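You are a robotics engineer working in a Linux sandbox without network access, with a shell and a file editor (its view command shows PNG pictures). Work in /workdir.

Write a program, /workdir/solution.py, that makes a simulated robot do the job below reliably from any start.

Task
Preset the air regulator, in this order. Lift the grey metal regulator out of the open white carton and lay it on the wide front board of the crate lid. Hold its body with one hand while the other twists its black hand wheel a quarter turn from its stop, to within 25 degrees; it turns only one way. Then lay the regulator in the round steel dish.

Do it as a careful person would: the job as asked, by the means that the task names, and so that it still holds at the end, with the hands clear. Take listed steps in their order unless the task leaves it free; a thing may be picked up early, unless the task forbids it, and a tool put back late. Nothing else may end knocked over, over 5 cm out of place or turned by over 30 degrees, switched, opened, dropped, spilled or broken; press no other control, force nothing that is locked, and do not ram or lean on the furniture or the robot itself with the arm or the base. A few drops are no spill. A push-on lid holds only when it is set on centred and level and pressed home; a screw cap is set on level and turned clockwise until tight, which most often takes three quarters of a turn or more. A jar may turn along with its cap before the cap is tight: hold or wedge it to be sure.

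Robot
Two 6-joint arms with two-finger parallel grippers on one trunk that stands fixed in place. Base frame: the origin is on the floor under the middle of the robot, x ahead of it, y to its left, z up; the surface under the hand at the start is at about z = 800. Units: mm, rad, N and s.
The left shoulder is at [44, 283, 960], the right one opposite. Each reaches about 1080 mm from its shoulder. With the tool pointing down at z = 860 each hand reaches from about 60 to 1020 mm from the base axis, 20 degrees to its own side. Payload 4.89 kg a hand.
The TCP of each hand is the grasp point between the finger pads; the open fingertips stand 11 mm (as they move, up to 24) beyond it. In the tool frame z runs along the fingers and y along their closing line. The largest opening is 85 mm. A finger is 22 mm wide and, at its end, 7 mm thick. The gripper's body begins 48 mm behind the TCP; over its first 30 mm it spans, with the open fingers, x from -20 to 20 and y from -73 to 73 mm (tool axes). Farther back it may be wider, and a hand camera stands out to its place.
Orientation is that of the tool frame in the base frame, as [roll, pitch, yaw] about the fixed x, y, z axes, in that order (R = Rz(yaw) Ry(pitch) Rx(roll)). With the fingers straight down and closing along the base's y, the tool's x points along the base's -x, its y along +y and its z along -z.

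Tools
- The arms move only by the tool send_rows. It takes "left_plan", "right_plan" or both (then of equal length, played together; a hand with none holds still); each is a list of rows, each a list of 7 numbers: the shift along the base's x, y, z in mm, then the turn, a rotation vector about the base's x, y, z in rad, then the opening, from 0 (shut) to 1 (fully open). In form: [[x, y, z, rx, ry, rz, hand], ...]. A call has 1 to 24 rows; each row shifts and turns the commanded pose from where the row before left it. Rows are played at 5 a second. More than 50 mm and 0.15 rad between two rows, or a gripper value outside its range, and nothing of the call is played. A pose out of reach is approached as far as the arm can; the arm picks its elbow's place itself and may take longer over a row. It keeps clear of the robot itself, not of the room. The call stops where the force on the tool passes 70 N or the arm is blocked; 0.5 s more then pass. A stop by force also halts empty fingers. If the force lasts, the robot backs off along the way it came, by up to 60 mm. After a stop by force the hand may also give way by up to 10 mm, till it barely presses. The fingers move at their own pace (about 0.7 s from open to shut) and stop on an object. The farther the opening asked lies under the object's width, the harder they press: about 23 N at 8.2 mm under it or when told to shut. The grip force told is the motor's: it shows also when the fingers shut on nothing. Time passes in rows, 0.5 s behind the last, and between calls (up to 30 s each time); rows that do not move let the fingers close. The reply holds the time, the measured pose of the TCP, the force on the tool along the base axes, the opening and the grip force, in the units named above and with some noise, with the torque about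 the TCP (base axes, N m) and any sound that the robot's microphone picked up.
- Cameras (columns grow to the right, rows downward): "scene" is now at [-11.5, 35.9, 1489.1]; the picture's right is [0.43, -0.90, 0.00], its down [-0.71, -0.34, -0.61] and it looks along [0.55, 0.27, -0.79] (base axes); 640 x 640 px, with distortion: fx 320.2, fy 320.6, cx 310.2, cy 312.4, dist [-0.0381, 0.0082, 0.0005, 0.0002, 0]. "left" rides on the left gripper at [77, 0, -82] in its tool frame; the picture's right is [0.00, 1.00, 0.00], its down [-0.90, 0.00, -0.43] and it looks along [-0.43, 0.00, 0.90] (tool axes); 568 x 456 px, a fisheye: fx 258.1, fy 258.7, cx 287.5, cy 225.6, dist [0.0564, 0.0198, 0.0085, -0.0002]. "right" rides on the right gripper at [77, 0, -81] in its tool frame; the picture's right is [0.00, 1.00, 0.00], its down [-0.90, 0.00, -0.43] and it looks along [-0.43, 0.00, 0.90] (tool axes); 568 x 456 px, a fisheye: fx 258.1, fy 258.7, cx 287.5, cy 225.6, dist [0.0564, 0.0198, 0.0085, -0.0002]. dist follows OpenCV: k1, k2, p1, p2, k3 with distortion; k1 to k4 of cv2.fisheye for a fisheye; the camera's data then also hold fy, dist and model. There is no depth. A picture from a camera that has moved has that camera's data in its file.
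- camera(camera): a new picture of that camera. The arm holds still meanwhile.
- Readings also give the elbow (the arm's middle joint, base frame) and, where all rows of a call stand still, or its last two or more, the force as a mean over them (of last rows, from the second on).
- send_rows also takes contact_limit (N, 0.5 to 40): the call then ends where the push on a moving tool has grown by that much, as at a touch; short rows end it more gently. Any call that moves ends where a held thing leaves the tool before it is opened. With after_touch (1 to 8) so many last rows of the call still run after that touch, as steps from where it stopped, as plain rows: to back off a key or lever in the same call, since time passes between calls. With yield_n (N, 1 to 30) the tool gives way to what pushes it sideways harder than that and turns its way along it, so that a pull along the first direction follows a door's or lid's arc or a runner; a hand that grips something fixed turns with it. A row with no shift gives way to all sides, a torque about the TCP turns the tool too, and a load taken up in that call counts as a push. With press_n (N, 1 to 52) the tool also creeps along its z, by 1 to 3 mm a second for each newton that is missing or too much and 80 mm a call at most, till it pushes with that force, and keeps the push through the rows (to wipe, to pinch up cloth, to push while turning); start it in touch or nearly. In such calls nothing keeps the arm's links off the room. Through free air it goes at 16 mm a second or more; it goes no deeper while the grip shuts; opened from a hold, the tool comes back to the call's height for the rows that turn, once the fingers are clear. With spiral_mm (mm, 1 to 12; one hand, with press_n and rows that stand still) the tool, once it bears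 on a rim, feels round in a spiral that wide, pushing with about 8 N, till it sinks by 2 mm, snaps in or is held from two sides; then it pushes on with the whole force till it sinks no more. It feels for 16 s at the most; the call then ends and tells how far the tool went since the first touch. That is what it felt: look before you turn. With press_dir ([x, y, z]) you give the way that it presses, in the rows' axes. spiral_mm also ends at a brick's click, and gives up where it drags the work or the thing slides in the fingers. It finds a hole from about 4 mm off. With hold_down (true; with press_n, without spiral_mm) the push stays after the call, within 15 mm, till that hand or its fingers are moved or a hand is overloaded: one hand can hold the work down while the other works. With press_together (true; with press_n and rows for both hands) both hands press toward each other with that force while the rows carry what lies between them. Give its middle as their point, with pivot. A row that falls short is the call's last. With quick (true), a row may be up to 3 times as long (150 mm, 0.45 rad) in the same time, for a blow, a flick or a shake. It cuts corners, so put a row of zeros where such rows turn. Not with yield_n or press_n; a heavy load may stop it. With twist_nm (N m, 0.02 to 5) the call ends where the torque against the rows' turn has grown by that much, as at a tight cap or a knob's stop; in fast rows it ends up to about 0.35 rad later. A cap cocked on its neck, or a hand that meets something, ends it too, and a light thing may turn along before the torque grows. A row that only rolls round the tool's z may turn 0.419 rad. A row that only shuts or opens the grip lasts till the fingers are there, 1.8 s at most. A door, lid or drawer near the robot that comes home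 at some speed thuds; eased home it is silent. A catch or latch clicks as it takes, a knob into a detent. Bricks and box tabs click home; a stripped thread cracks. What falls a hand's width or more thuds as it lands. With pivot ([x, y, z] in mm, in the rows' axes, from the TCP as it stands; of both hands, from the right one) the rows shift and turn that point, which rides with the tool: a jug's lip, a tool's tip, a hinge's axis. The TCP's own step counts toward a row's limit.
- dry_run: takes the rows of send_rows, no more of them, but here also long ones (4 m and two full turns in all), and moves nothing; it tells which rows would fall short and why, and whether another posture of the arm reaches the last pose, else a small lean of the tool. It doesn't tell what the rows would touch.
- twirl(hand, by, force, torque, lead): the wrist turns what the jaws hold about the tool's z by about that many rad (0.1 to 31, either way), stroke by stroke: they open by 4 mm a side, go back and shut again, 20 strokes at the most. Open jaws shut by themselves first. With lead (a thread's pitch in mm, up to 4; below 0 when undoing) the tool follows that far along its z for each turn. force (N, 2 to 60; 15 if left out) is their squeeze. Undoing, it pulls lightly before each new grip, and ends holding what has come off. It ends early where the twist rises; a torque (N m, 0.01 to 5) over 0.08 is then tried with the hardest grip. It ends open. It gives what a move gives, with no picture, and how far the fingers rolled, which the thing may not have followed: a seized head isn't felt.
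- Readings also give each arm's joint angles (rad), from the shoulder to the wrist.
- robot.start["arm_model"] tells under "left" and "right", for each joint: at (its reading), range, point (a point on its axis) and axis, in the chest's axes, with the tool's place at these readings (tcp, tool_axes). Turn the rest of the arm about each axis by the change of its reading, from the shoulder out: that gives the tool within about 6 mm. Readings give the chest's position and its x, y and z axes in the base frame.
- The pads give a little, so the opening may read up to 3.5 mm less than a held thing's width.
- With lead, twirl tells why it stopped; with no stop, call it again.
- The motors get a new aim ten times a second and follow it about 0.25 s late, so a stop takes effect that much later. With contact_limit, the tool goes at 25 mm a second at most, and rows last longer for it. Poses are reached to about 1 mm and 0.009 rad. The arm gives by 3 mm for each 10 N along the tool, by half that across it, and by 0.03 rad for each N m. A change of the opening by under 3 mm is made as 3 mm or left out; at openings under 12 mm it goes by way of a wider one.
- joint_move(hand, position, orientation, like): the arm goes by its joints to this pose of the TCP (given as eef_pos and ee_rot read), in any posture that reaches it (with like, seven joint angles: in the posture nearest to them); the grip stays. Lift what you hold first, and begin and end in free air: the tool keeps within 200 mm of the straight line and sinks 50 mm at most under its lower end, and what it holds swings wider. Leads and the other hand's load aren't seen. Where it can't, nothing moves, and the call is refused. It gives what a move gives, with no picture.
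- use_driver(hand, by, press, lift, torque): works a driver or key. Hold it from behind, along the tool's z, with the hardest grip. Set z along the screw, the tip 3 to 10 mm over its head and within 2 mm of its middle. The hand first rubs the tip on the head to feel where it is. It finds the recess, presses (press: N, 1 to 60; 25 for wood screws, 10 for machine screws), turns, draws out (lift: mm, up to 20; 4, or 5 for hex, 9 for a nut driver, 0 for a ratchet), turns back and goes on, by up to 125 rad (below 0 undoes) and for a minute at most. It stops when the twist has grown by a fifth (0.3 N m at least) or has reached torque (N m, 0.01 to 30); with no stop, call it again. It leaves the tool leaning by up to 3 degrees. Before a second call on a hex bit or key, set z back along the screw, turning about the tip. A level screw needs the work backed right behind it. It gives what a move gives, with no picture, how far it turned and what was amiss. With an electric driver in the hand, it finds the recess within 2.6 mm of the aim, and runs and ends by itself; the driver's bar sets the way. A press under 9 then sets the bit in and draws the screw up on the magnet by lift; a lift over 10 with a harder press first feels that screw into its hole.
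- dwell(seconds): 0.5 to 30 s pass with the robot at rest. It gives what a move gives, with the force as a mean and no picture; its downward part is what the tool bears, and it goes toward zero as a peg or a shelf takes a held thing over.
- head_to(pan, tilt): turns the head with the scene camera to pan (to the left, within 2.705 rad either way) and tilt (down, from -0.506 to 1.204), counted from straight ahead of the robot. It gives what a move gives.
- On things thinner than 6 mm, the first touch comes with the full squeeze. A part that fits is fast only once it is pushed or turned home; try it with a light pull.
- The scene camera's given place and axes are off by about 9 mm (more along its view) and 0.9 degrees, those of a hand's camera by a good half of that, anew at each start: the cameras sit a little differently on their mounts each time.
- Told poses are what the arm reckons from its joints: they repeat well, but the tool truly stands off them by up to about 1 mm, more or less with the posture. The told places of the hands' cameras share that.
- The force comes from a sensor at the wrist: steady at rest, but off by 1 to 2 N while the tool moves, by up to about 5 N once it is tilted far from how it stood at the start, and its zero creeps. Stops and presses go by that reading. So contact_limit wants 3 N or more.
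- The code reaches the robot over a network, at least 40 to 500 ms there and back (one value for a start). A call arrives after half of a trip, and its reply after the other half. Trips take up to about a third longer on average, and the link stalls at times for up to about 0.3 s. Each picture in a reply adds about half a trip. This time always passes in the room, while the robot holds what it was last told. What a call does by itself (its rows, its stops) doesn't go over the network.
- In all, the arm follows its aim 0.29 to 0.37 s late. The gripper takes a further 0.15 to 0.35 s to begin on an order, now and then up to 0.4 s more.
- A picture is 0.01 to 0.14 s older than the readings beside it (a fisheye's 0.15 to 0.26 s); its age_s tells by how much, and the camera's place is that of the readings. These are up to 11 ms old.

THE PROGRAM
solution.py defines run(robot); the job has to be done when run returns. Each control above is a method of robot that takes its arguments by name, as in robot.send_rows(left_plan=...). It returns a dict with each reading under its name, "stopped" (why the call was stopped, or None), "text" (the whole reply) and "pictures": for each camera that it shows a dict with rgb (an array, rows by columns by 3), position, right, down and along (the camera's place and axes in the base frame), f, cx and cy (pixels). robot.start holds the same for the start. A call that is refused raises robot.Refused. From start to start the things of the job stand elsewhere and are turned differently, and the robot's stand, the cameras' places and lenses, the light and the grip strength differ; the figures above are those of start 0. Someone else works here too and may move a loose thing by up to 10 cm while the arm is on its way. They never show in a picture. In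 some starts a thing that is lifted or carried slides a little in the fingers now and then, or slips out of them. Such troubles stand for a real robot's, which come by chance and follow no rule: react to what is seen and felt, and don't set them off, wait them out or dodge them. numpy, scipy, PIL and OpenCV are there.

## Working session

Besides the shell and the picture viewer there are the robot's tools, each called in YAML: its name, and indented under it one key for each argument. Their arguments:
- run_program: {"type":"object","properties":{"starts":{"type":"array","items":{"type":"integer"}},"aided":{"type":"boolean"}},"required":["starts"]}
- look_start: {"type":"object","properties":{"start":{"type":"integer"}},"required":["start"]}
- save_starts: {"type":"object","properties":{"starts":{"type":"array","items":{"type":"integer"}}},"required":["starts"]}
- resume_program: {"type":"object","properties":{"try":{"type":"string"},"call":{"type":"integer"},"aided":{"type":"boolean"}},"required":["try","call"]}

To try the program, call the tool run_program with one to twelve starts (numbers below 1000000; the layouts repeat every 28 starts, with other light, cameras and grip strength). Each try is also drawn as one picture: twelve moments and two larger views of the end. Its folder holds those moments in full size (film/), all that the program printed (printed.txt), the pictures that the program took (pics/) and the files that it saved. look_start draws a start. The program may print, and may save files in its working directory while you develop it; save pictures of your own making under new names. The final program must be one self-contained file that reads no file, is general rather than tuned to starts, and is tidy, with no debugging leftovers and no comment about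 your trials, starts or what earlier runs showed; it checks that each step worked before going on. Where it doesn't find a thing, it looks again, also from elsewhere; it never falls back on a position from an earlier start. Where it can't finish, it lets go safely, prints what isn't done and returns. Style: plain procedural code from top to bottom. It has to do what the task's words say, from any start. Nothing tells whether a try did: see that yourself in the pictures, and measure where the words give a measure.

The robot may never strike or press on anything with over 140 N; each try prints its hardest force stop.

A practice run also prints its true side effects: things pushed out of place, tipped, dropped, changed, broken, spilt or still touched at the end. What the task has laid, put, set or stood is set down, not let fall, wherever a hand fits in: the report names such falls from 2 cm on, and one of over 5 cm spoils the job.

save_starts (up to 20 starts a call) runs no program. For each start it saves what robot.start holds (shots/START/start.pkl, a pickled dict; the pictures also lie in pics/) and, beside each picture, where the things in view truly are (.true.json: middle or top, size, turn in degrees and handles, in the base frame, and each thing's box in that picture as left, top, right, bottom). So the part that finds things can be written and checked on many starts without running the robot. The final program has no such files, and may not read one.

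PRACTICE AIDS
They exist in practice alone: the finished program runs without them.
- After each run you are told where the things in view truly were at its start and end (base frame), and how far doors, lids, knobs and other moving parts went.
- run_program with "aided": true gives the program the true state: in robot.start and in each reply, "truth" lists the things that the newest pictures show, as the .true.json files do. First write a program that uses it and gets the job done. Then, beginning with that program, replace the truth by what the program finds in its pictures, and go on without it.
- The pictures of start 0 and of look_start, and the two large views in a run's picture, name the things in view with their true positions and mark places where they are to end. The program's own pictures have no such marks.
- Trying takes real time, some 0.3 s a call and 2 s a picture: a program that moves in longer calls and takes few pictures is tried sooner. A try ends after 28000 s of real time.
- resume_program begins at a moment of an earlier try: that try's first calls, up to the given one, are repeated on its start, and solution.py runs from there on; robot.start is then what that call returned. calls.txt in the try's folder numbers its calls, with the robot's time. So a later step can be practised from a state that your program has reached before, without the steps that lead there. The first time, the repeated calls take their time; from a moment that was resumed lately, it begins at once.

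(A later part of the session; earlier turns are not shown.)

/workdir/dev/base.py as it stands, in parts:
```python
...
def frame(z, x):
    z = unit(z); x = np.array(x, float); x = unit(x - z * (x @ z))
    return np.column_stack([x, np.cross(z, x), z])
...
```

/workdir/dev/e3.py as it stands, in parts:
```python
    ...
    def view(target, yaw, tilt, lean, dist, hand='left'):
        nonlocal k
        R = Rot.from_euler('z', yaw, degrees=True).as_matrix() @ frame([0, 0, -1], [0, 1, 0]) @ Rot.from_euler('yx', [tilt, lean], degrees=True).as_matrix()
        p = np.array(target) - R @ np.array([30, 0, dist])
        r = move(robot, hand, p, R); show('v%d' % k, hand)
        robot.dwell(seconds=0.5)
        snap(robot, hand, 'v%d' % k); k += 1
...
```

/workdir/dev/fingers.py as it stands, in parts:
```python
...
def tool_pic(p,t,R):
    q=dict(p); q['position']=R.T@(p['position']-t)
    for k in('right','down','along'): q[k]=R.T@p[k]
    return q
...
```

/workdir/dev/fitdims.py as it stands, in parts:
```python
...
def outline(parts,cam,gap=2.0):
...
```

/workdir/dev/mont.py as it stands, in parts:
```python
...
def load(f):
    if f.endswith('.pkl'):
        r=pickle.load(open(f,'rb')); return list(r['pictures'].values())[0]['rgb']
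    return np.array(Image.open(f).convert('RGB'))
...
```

```bash
cd /workdir
cat > dev/p1_vision.py <<'E'
"""Preset the air regulator: carton -> front board -> quarter turn of the wheel -> steel dish.

Poses are 4 x 4 matrices in the base frame (mm). The regulator's own frame has its origin in the
middle of the metal body, x along its axis toward the hand wheel and z through a flat face.
"""
import itertools
import math

import cv2
import numpy as np
from scipy.optimize import least_squares
from scipy.spatial.transform import Rotation

X, Y, Z = np.eye(3)

LID_Z = 800.0           # the crate lid; the heights that matter are measured or felt
BOARD_Z = LID_Z + 17.0
BOARD_DEPTH = 250.0
BLOCK = 26.0            # half the side of the regulator's square block
WHEEL_X = 95.0          # middle of the hand wheel along the regulator's axis
WHEEL_RADIUS = 20.0
DISH_RADIUS = 74.0
DISH_HEIGHT = 42.0

# Straight edges of one half of the open gripper as its own camera sees them (tool frame):
# both ends, and the number of points to measure on each.
GRIPPER_EDGES = [
    ((9.9, 8.4, -48.2), (9.9, 14.0, -48.2), 4),
    ((17.0, 22.3, -57.3), (16.7, 29.5, -48.8), 8),
    ((-11.0, 42.6, -20.1), (-11.0, 42.6, 4.4), 10),
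    ((-4.6, 42.6, 11.0), (6.4, 42.6, 11.0), 6),
    ((10.3, 43.0, 8.4), (10.6, 48.7, 8.2), 5),
    ((7.0, 55.9, -2.2), (6.8, 56.1, -18.9), 8),
    ((7.0, 61.3, -31.1), (6.9, 66.0, -32.8), 4),
    ((12.2, 66.1, -34.7), (12.2, 69.6, -34.8), 3),
    ((11.8, 73.6, -44.3), (11.6, 71.8, -59.4), 8),
]


# ---------------------------------------------------------------- geometry

def unit(v):
    return v / np.linalg.norm(v, axis=-1, keepdims=True)


def pose(position=(0, 0, 0), axes=np.eye(3)):
    T = np.eye(4)
    T[:3, :3], T[:3, 3] = axes, position
    return T


def turn(axis, degrees):
    return pose(axes=Rotation.from_rotvec(unit(axis) * math.radians(degrees)).as_matrix())


def inverse(T):
    return np.linalg.inv(T)


def apply(T, points):
    return np.asarray(points, float) @ T[:3, :3].T + T[:3, 3]


def heading(T):
    """Compass direction of the frame's x axis, 0 to 360 degrees."""
    return math.degrees(math.atan2(T[1, 0], T[0, 0])) % 360


def apart(A, B):
    """Distance (mm) and angle (degrees) between two poses."""
    angle = Rotation.from_matrix(A[:3, :3].T @ B[:3, :3]).magnitude()
    return np.linalg.norm(A[:3, 3] - B[:3, 3]), math.degrees(angle)


def round_part(*rings):
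    angles = np.linspace(0, 2 * np.pi, 24, endpoint=False)
    return np.array([[x, r * np.cos(a), r * np.sin(a)] for x, r in rings for a in angles])


def square_part(*rings):
    corners = [(1, 0.88), (0.96, 0.96), (0.88, 1)]
    return np.array([[x, r * a * sy, r * b * sz] for x, r in rings for a, b in corners
                     for sy in (-1, 1) for sz in (-1, 1)])


# Convex parts of the regulator: cap, block, flange, bonnet, stem and hand wheel.
REGULATOR = [
    round_part((-62.5, 14.2), (-41, 16.6)),
    square_part((-41, 23.5), (-38.5, BLOCK), (-5.5, BLOCK), (-3, 23.5)),
    round_part((-3, 25.5), (7, 25.5)),
    round_part((7, 19.5), (55, 16)),
    round_part((55, 3), (90, 3)),
    round_part((90, WHEEL_RADIUS), (100, WHEEL_RADIUS)),
]


# ---------------------------------------------------------------- pictures

def make_view(picture, mount, tool, opening):
    """A hand camera's picture with its true pose and its maps of lightness and greyness.

    Both maps are relative to the wood, which fills most of any picture: wood has lightness 1 and
    greyness 0, bare metal has greyness near 1, whatever the exposure and the colour cast.
    """
    rgb = cv2.GaussianBlur(picture["rgb"].astype(np.float32), (0, 0), 0.7)
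    red, blue, light = rgb[..., 0], rgb[..., 2], rgb.mean(2)
    lit = (light > 0.6 * np.percentile(light, 85)) & (red < 250)
    tint = np.percentile(blue[lit] / (red[lit] + 1), 35)
    level = np.percentile(light, 80)
    axes = np.column_stack([picture[k] for k in ("right", "down", "along")])
    return dict(lens=picture, camera=pose(picture["position"], axes) @ mount, tool=tool,
                opening=opening, light=light / level,
                grey=((blue - tint * red) / (0.27 * (red + 0.1 * level))).astype(np.float32))


def project(view, points):
    lens = view["lens"]
    x, y, z = np.moveaxis(apply(inverse(view["camera"]), points), -1, 0)
    radius = np.hypot(x, y) + 1e-9
    angle = np.arctan2(radius, z)
    scale = angle * np.polyval([*lens["dist"][3::-1], 1], angle ** 2) / radius
    return np.stack([lens["f"] * x * scale + lens["cx"], lens["fy"] * y * scale + lens["cy"]], -1)


def sample(image, pixels):
    pixels = pixels.astype(np.float32)
    return cv2.remap(image, pixels[..., 0], pixels[..., 1], cv2.INTER_LINEAR,
                     borderMode=cv2.BORDER_REPLICATE)


def in_picture(view, points):
    rows, columns = view["light"].shape
    u, v = np.moveaxis(project(view, points), -1, 0)
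    inside = (u > 4) & (u < columns - 5) & (v > 4) & (v < rows - 5)
    return inside & (np.hypot(u - columns / 2, v - rows / 2) < 0.54 * columns)


def fingertip(opening):
    """How far the fingertips stand beyond the TCP."""
    return float(np.interp(opening, [0, 38, 50, 64, 85], [24, 22, 21, 18, 11]))


def in_sight(view, points):
    """Which points lie in the picture and are not hidden by the camera's own gripper."""
    to_tool = inverse(view["tool"])
    eye, local = apply(to_tool, view["camera"][:3, 3]), apply(to_tool, points)
    half, tip = view["opening"] / 2, fingertip(view["opening"])
    seen = in_picture(view, points)
    for plane in (-12, 0, 12):
        share = (eye[0] - plane) / np.maximum(eye[0] - local[..., 0], 1e-6)
        y = abs(eye[1] + share * (local[..., 1] - eye[1]))
        z = eye[2] + share * (local[..., 2] - eye[2])
        pad = (z < tip + 2) & (y > half - 2) & (y < half + 16)
        links = (z < tip - 34) & (y > 0.7 * half - 8) & (y < 80)
        palm = (z < -42) & (y < 80)
        seen &= ~((share < 1) & (pad | links | palm))
    return seen


def from_above(view, height, span=400.0, step=2.0):
    """The picture laid on a level plane: the plane's points, where they are seen, both maps."""
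    ticks = np.arange(-span, span + 1, step)
    x, y = np.meshgrid(view["camera"][0, 3] + ticks, view["camera"][1, 3] + ticks)
    points = np.stack([x, y, np.full_like(x, height)], -1)
    pixels = project(view, points)
    return points, in_sight(view, points), sample(view["light"], pixels), sample(view["grey"], pixels)


# ---------------------------------------------------------------- fitting outlines to edges

def pixels_and_normals(view, points, tangents):
    pixels = project(view, points)
    along = unit(project(view, points + 0.1 * tangents) - pixels)
    return pixels, np.stack([along[..., 1], -along[..., 0]], -1)


def nearest_edges(maps, pixels, normals, reach):
    """For each outline point: the offset (px) to the best edge along its normal, and its contrast."""
    offsets = np.arange(-reach - 2, reach + 2.01, 0.25)
    line = pixels[:, None] + offsets[None, :, None] * normals[:, None]
    side = 1.5 * np.stack([-normals[:, 1], normals[:, 0]], -1)[:, None]
    profile = sum(sample(maps, line + k * side) for k in (-1, 0, 1)).reshape(*line.shape[:2], -1) / 3
    contrast = np.linalg.norm(profile[:, 8:] - profile[:, :-8], axis=2)
    offsets, middle = offsets[5:-5], contrast[:, 1:-1]
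    peaks = middle * ((middle >= contrast[:, 2:]) & (middle >= contrast[:, :-2]))
    best = np.argmax(np.sqrt(peaks) * np.exp(-0.5 * (offsets / reach) ** 2), axis=1)
    return offsets[best], peaks[np.arange(len(best)), best]


def fit_outline(view, maps, outline, start, spread, reaches):
    """Move a model from `start` until its outline lies on the picture's edges.

    `outline(view, T)` gives points and tangents in the model's frame. `spread` says how far the
    model may be off, along (mm) and about (degrees) its axes. Returns the pose and the share of
    the outline that lies on an edge.
    """
    def moved(v):
        return start @ pose(v[:3], Rotation.from_rotvec(np.radians(v[3:])).as_matrix())

    def misfit(v):
        off = ((project(view, apply(moved(v), points)) - targets) * normals).sum(1)
        robust = np.sign(off) * np.sqrt(np.log1p((off / (0.25 * reach)) ** 2))
        return np.r_[weights * robust, v / spread]

    v = np.zeros(6)
    for reach in (*reaches, None):
        T = moved(v)
        points, tangents = outline(view, T)
        if len(points) < 25:
            return T, 0.0
        pixels, normals = pixels_and_normals(view, apply(T, points), tangents @ T[:3, :3].T)
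        offsets, contrast = nearest_edges(maps, pixels, normals, reach or 3)
        weights = np.clip(contrast / 0.1, 0, 1)
        if reach is None:
            return T, float(np.mean(weights * (abs(offsets) <= 1.25)))
        targets = pixels + offsets[:, None] * normals
        v = least_squares(misfit, v, method="lm", max_nfev=60).x


def colour_edges(view):
    return np.dstack([view["light"], 0.3 * view["grey"] * np.minimum(view["light"], 1)])


def gripper_outline(view, T):
    points = np.vstack([np.linspace(a, b, n) for a, b, n in GRIPPER_EDGES])
    tangents = np.vstack([np.tile(unit(np.subtract(b, a)), (n, 1)) for a, b, n in GRIPPER_EDGES])
    points = np.vstack([points, points * [1, -1, 1]])
    tangents = np.vstack([tangents, tangents * [-1, 1, -1]])
    keep = in_picture(view, apply(T, points))
    return points[keep], tangents[keep]


def find_mount(view):
    """How the camera truly sits against its told pose, from where it sees the open gripper."""
    tool = view["tool"]
    points, tangents = gripper_outline(view, tool)
    points = apply(tool, points)
    normals = pixels_and_normals(view, points, tangents @ tool[:3, :3].T)[1]
    across, deep = np.arange(-12, 12.1, 1.5), np.arange(-24, 24.1, 2)
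    shifts = np.array(list(itertools.product(across, across, deep))) @ view["camera"][:3, :3].T
    pixels = project(view, points + shifts[:, None])
    light = cv2.GaussianBlur(view["light"], (0, 0), 1.3)
    darker_inside = sample(light, pixels + 3 * normals) - sample(light, pixels - 3 * normals)
    best = shifts[np.clip(darker_inside, -0.2, 0.2).mean(1).argmax()]
    seen, support = fit_outline(view, view["light"], gripper_outline, pose(best) @ tool,
                                np.array([6, 6, 6, 0.35, 0.35, 0.35]), (4, 3, 2.5))
    return inverse(view["camera"]) @ tool @ inverse(seen) @ view["camera"], support


def regulator_outline(view, T):
    """The silhouette of the union of the regulator's parts, as far as it is in sight."""
    eye = apply(inverse(T), view["camera"][:3, 3])
    ahead = unit(-eye)
    right = unit(np.cross(ahead, X))
    screen = np.column_stack([right, np.cross(ahead, right)])

    def flat(p):
        return (p - eye) @ screen / ((p - eye) @ ahead)[:, None] * np.linalg.norm(eye)

    hulls = [part[cv2.convexHull(flat(part).astype(np.float32), returnPoints=False)[:, 0]]
             for part in REGULATOR]
    points, tangents = [], []
    for hull in hulls:
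        loop = np.vstack([hull, hull[:1]])
        run = np.r_[0, np.cumsum(np.linalg.norm(np.diff(flat(loop), axis=0), axis=1))]
        marks = np.arange(0, run[-1], 2.5)
        along = np.column_stack([np.interp(marks, run, c) for c in loop.T])
        keep = in_sight(view, apply(T, along))
        for other in hulls:
            if other is not hull:
                corners = flat(other)
                sides = unit(np.roll(corners, -1, 0) - corners)
                d = flat(along)[:, None] - corners
                keep &= (sides[:, 0] * d[..., 1] - sides[:, 1] * d[..., 0]).min(1) < -1.5
        points.append(along[keep])
        tangents.append(np.diff(loop, axis=0)[np.searchsorted(run, marks, "right") - 1][keep])
    return np.vstack(points), unit(np.vstack(tangents))


def looks_like_regulator(view, T):
    """0 to 1: grey, light metal on top of the body and a black wheel where the pose puts them."""
    body = [(x, y, z) for x, z in ((-52, 15), (-33, 26), (-22, 26), (-11, 26), (20, 18), (33, 17), (46, 16))
            for y in (-5, 0, 5)]
    wheel = [(WHEEL_X, y, z) for y, z in ((-9, 12), (0, 10), (9, 12))]
    body, wheel = (apply(T, p)[in_sight(view, apply(T, p))] for p in (body, wheel))
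    if len(body) < 9:
        return 0.0
    pixels = project(view, body)[None]
    metal = np.mean((sample(view["grey"], pixels) > 0.3) & (sample(view["light"], pixels) > 0.25))
    if len(wheel) == 0:
        return 0.85 * metal
    return metal * (1.0 if sample(view["light"], project(view, wheel)[None]).min() < 0.4 else 0.5)


def fit_regulator(view, starts, spread):
    """The best fit from any of these starting poses, and its score from 0 to 1."""
    maps, fits = colour_edges(view), []
    for start in starts:
        T, support = fit_outline(view, maps, regulator_outline, start, np.array(spread), (12, 8, 5, 4, 3))
        fits.append((T, support * looks_like_regulator(view, T)))
    return max(fits, key=lambda fit: fit[1])


def regulator_guesses(view, height):
    """Level poses at which the picture shows a patch of metal with the regulator's shape."""
    points, seen, light, grey = from_above(view, height + 15)
    metal = np.clip(grey, 0, 0.7) / 0.7 * np.clip(light / 0.5, 0, 1) * seen
    metal = cv2.GaussianBlur(metal.astype(np.float32), (0, 0), 1)
    ticks = np.arange(-120, 121, 2.0)
    x, y = np.meshgrid(ticks, ticks)
    found = []
    for yaw in range(0, 360, 10):
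        along, across, _ = np.moveaxis(apply(turn(Z, -yaw), np.stack([x, y, 0 * x], -1)), -1, 0)
        half = np.interp(along, [-63, -61, -42, -40, 6, 8, 54, 56], [-99, 13, 15, 24, 24, 18, 15, -99])
        body = abs(across) < half
        halo = np.interp(along, [-76, -74, -52, -50, 16, 18, 104, 106], [-99, 28, 28, 40, 40, 32, 28, -99])
        around = (abs(across) < halo) & (abs(across) > half + 4)
        score = cv2.filter2D(metal, -1, (body / body.sum() - around / around.sum()).astype(np.float32))
        for _ in range(3):
            _, top, _, (column, row) = cv2.minMaxLoc(score)
            found.append((top, pose(points[row, column] - 15 * Z) @ turn(Z, yaw)))
            cv2.circle(score, (column, row), 25, -1, -1)
    guesses = []
    for top, T in sorted(found, key=lambda f: -f[0]):
        if top > 0.15 and all(apart(T, G)[0] > 30 or apart(T, G)[1] > 35 for G in guesses):
            guesses.append(T)
    return guesses[:6]


def dish_outline(view, T):
    angles = np.linspace(0, 2 * np.pi, 120, endpoint=False)
    radial = np.column_stack([np.cos(angles), np.sin(angles), 0 * angles])
    keep = in_sight(view, apply(T, DISH_RADIUS * radial))
    return DISH_RADIUS * radial[keep], np.cross(Z, radial)[keep]


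def fit_dish(view):
    """The middle of the dish's rim as a pose, and a score from 0 to 1."""
    points, seen, light, grey = from_above(view, BOARD_Z + DISH_HEIGHT, span=460)
    steel = (np.clip(grey, 0, 0.7) / 0.7 * np.clip(light / 0.25, 0, 1)).astype(np.float32)
    radius = np.hypot(*np.meshgrid(*[np.arange(-100, 101, 2.0)] * 2))

    def mean_over(inner, outer):
        ring = ((radius >= inner) & (radius < outer)).astype(np.float32)
        area = cv2.filter2D(seen.astype(np.float32), -1, ring, borderType=cv2.BORDER_CONSTANT)
        total = cv2.filter2D(steel * seen, -1, ring, borderType=cv2.BORDER_CONSTANT)
        return total / np.maximum(area, 1), area / ring.sum()

    (inside, share), (outside, _) = mean_over(40, DISH_RADIUS - 2), mean_over(DISH_RADIUS + 2, 90)
    score = ((inside - outside) * (share > 0.55)).astype(np.float32)
    maps, fits = colour_edges(view), []
    for _ in range(3):
        _, top, _, (column, row) = cv2.minMaxLoc(score)
        cv2.circle(score, (column, row), 30, -1, -1)
        T, support = fit_outline(view, maps, dish_outline, pose(points[row, column]),
                                 np.array([10, 10, 3, 0.05, 0.05, 0.05]), (10, 6, 4, 3))
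        fits.append((T, support * min(1.0, max(top, 0.0) / 0.5)))
    return max(fits, key=lambda fit: fit[1])


def find_board(view):
    """x of the middle of the front board, from where the wood begins in front of the robot."""
    points, seen, light, grey = from_above(view, BOARD_Z, span=250)
    wood = (seen & (grey < 0.45) & (light > 0.45)).astype(np.uint8)
    wood = cv2.morphologyEx(wood, cv2.MORPH_OPEN, np.ones((5, 15), np.uint8))
    first = wood.argmax(1)
    rows = np.flatnonzero((first > 5) & seen[np.arange(len(first)), first - 5])
    if len(rows) < 40:
        return None
    edge = points[rows, first[rows], 0]
    if np.median(abs(edge - np.median(edge))) > 15:
        return None
    return float(np.median(edge)) + BOARD_DEPTH / 2
E
cat > dev/ev.py <<'E'
import pickle,glob,sys,json,os,time
from p1_vision import *
from PIL import Image
def toolpose(st,h): return pose(st[h+'_eef_pos'],Rotation.from_euler('xyz',st[h+'_ee_rot']).as_matrix())
def startview(d,h,mount=np.eye(4)): return make_view(d['pictures'][h],mount,toolpose(d,h),d[h+'_width'])
def loadview(f,mounts):
    r=pickle.load(open(f,'rb')); h=list(r['pictures'])[0]
    if h=='scene': return None,None
    st=r['state']
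    v=make_view(r['pictures'][h],mounts[h],toolpose(st,h),st[h+'_width']); v['hand']=h
    return v,{t['name']:t for t in r.get('truth',[])}
def truepose(T):
    if 'air regulator' not in T: return None
    t=T['air regulator']; c=np.array(t['centre']); w=T.get('regulator hand wheel')
    if w: x=unit(-unit(np.array(w['axis']))+2*unit(np.array(w['centre'])-c)+np.array([np.cos(np.radians(t['yaw'])),np.sin(np.radians(t['yaw'])),-w['axis'][2]])*(abs(w['axis'][2])<.2)*(w['axis'][1]*np.sin(np.radians(t['yaw']))+w['axis'][0]*np.cos(np.radians(t['yaw']))<0))
    else: x=np.array([np.cos(np.radians(t['yaw'])),np.sin(np.radians(t['yaw'])),0])
    y=unit(np.cross(Z,x)); return pose(c,np.column_stack([x,y,np.cross(x,y)]))
def err(Tt,T):
    D=inverse(Tt)@T; return np.r_[D[:3,3],np.degrees(Rotation.from_matrix(D[:3,:3]).as_rotvec())]
def overlay(v,T,outl=regulator_outline,K=2,half=110):
    im=cv2.resize(v['lens']['rgb'],None,fx=K,fy=K,interpolation=cv2.INTER_CUBIC); im=(255*(im/255.)**.7).astype(np.uint8)
    uv=project(v,apply(T,outl(v,T)[0]))
    for p in uv: cv2.circle(im,tuple(((p+.5)*K-.5).round().astype(int).tolist()),1,(255,0,0),-1)
    c=(uv.max(0)+uv.min(0))/2 if len(uv) else np.array([284,228])
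    return cv2.getRectSubPix(im,(2*half*K,2*half*K),tuple((c*K).tolist()))
def montage(ims,cols,out='/workdir/view/a.png',sc=1):
    while len(ims)%cols: ims.append(np.zeros_like(ims[0]))
    M=np.vstack([np.hstack(ims[i:i+cols]) for i in range(0,len(ims),cols)])
    if sc!=1: M=cv2.resize(M,None,fx=sc,fy=sc,interpolation=cv2.INTER_AREA)
    Image.fromarray(M).save(out)
np.set_printoptions(suppress=True,precision=1,linewidth=200)
E
cat > dev/t.py <<'E'
from ev import *
for s in range(20):
    d=pickle.load(open(f'../shots/{s}/start.pkl','rb')); o=[]
    for h in('left','right'):
        M,sup=find_mount(startview(d,h)); o+=[err(np.eye(4),M),round(sup,2)]
    if s<6 or min(o[1],o[3])<.8: print(s,*o)
d=pickle.load(open(f'../shots/0/start.pkl','rb'))
mounts={h:find_mount(startview(d,h))[0] for h in('left','right')}
ims=[]
for n in 'far near pre grip lift over laid pre2 hold w0 w1 look3'.split():
    v,T=loadview(f'../runs/005_start0/{n}.pkl',mounts); Tt=truepose(T); t=time.time()
    g=regulator_guesses(v,Tt[2,3]); t1=time.time()
    F,sc=fit_regulator(v,g,[10,10,8,6,6,10]) if g else (Tt,0)
    F2,sc2=fit_regulator(v,[Tt],[10,10,8,6,6,10])
    print(n,len(g),g and err(Tt,g[0]),'|',err(Tt,F),round(sc,2),'|',err(Tt,F2),round(sc2,2),round(t1-t,1),round(time.time()-t1,1))
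    ims.append(overlay(v,F2,half=115))
montage(ims,4,sc=0.8)
E
cd dev; python3 t.py
```

```text
0 [-2.3 -2.4 -7.4 -0.3  0.3 -0.2] 0.9 [-1.8 -1.8 -3.   0.1 -0.3  0.1] 0.84
1 [-3.3  2.7  8.3 -0.3  0.5 -0.3] 0.94 [ 0.2  3.3 -6.9  0.1  1.   0.1] 0.87
2 [ 4.2 -4.9  1.3 -0.6  0.2  0.3] 0.95 [-0.7  1.5 -0.9  0.2 -0.2  0.3] 0.88
3 [-3.   5.3  2.7 -0.3  0.7  0.5] 0.9 [  9.8   3.2 -15.5   0.1  -0.   -0.3] 0.91
4 [ 3.6  3.4 -0.5 -0.  -0.1  0.1] 0.94 [-2.  -3.2 -3.9  0.4 -0.4 -0.2] 0.92
5 [-3.6 -1.6  0.8 -0.1 -0.4 -0.4] 0.91 [ 4.8  0.4  6.8 -0.1 -0.  -0. ] 0.91
far 6 [-2.5  0.5  0.   0.   0.  -1.8] | [ 0.1  1.1 -1.9 -0.9 -0.3 -0.1] 0.8 | [ 0.1  0.9 -1.6 -0.5 -0.1 -0. ] 0.79 0.3 0.4
near 6 [-3.1  0.6  0.   0.   0.  -1.8] | [-0.4  1.8 -3.3 -2.4 -0.6 -0.2] 0.72 | [-0.4  1.8 -3.3 -2.3 -0.6 -0.2] 0.72 0.2 0.6
pre 6 [-0.7 -1.1  0.   0.   0.  -1.8] | [ 0.3  0.8 -4.3 -0.8 -1.9 -0.2] 0.8 | [ 0.3  0.8 -4.1 -0.5 -1.7 -0.3] 0.81 0.3 0.5
grip 6 [ 3.  -0.3  0.   0.   0.  -2.8] | [-0.   0.9 -1.8  0.1 -0.5 -0.2] 0.52 | [-0.1  0.9 -1.8  0.1 -0.5 -0.2] 0.52 0.2 0.6
lift 6 [-3.2  0.5  0.   0.   0.  -2.5] | [ 0.3  0.8 -2.  -0.9 -0.5  0.2] 0.85 | [ 0.3  0.8 -2.  -0.8 -0.5  0.2] 0.85 0.2 0.5
over 6 [-1.2  0.9  0.   0.   0.  -0.7] | [ 1.   0.3 -2.5  0.1 -0.7 -0.1] 0.62 | [ 1.   0.3 -2.4  0.  -0.7 -0.1] 0.62 0.3 0.4
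laid 6 [-1.8 -0.8  0.   0.   0.  -0.1] | [ 1.7  0.8 -7.5 -1.  -3.9 -0.1] 0.76 | [ 1.8  0.8 -7.5 -0.8 -3.9 -0.1] 0.76 0.2 0.6
pre2 6 [-1.8  0.2  0.   0.   0.  -0.1] | [ 1.1  0.6 -2.6  0.8 -0.8  0.2] 0.74 | [ 1.1  0.6 -2.8  0.8 -0.9  0.2] 0.74 0.2 0.4
hold 6 [-1.8  0.2  0.   0.   0.  -0.3] | [ 1.1  0.9 -1.9  0.3 -0.6 -0.1] 0.64 | [ 1.   0.9 -1.9  0.1 -0.6 -0.1] 0.65 0.3 0.4
w0 6 [-2.6 -1.3  0.   0.   0.  -0. ] | [-4.3  0.6 -1.7 -2.4  0.8 -0.6] 0.85 | [-4.2  0.7 -1.5 -2.5  0.9 -0.6] 0.83 0.3 0.5
w1 6 [-13.7   0.6   0.    0.    0.   -0. ] | [-0.1  0.6  0.1  0.4 -0.7 -0.1] 0.81 | [-0.2 -0.2  0.   0.  -0.7  0.4] 0.74 0.2 0.5
look3 6 [-3.2 -0.   0.   0.   0.  -0.4] | [-1.4  0.2 -2.4 -4.2 -0.6 -0.4] 0.76 | [-1.3  0.2 -2.3 -4.3 -0.5 -0.4] 0.76 0.2 0.5
```

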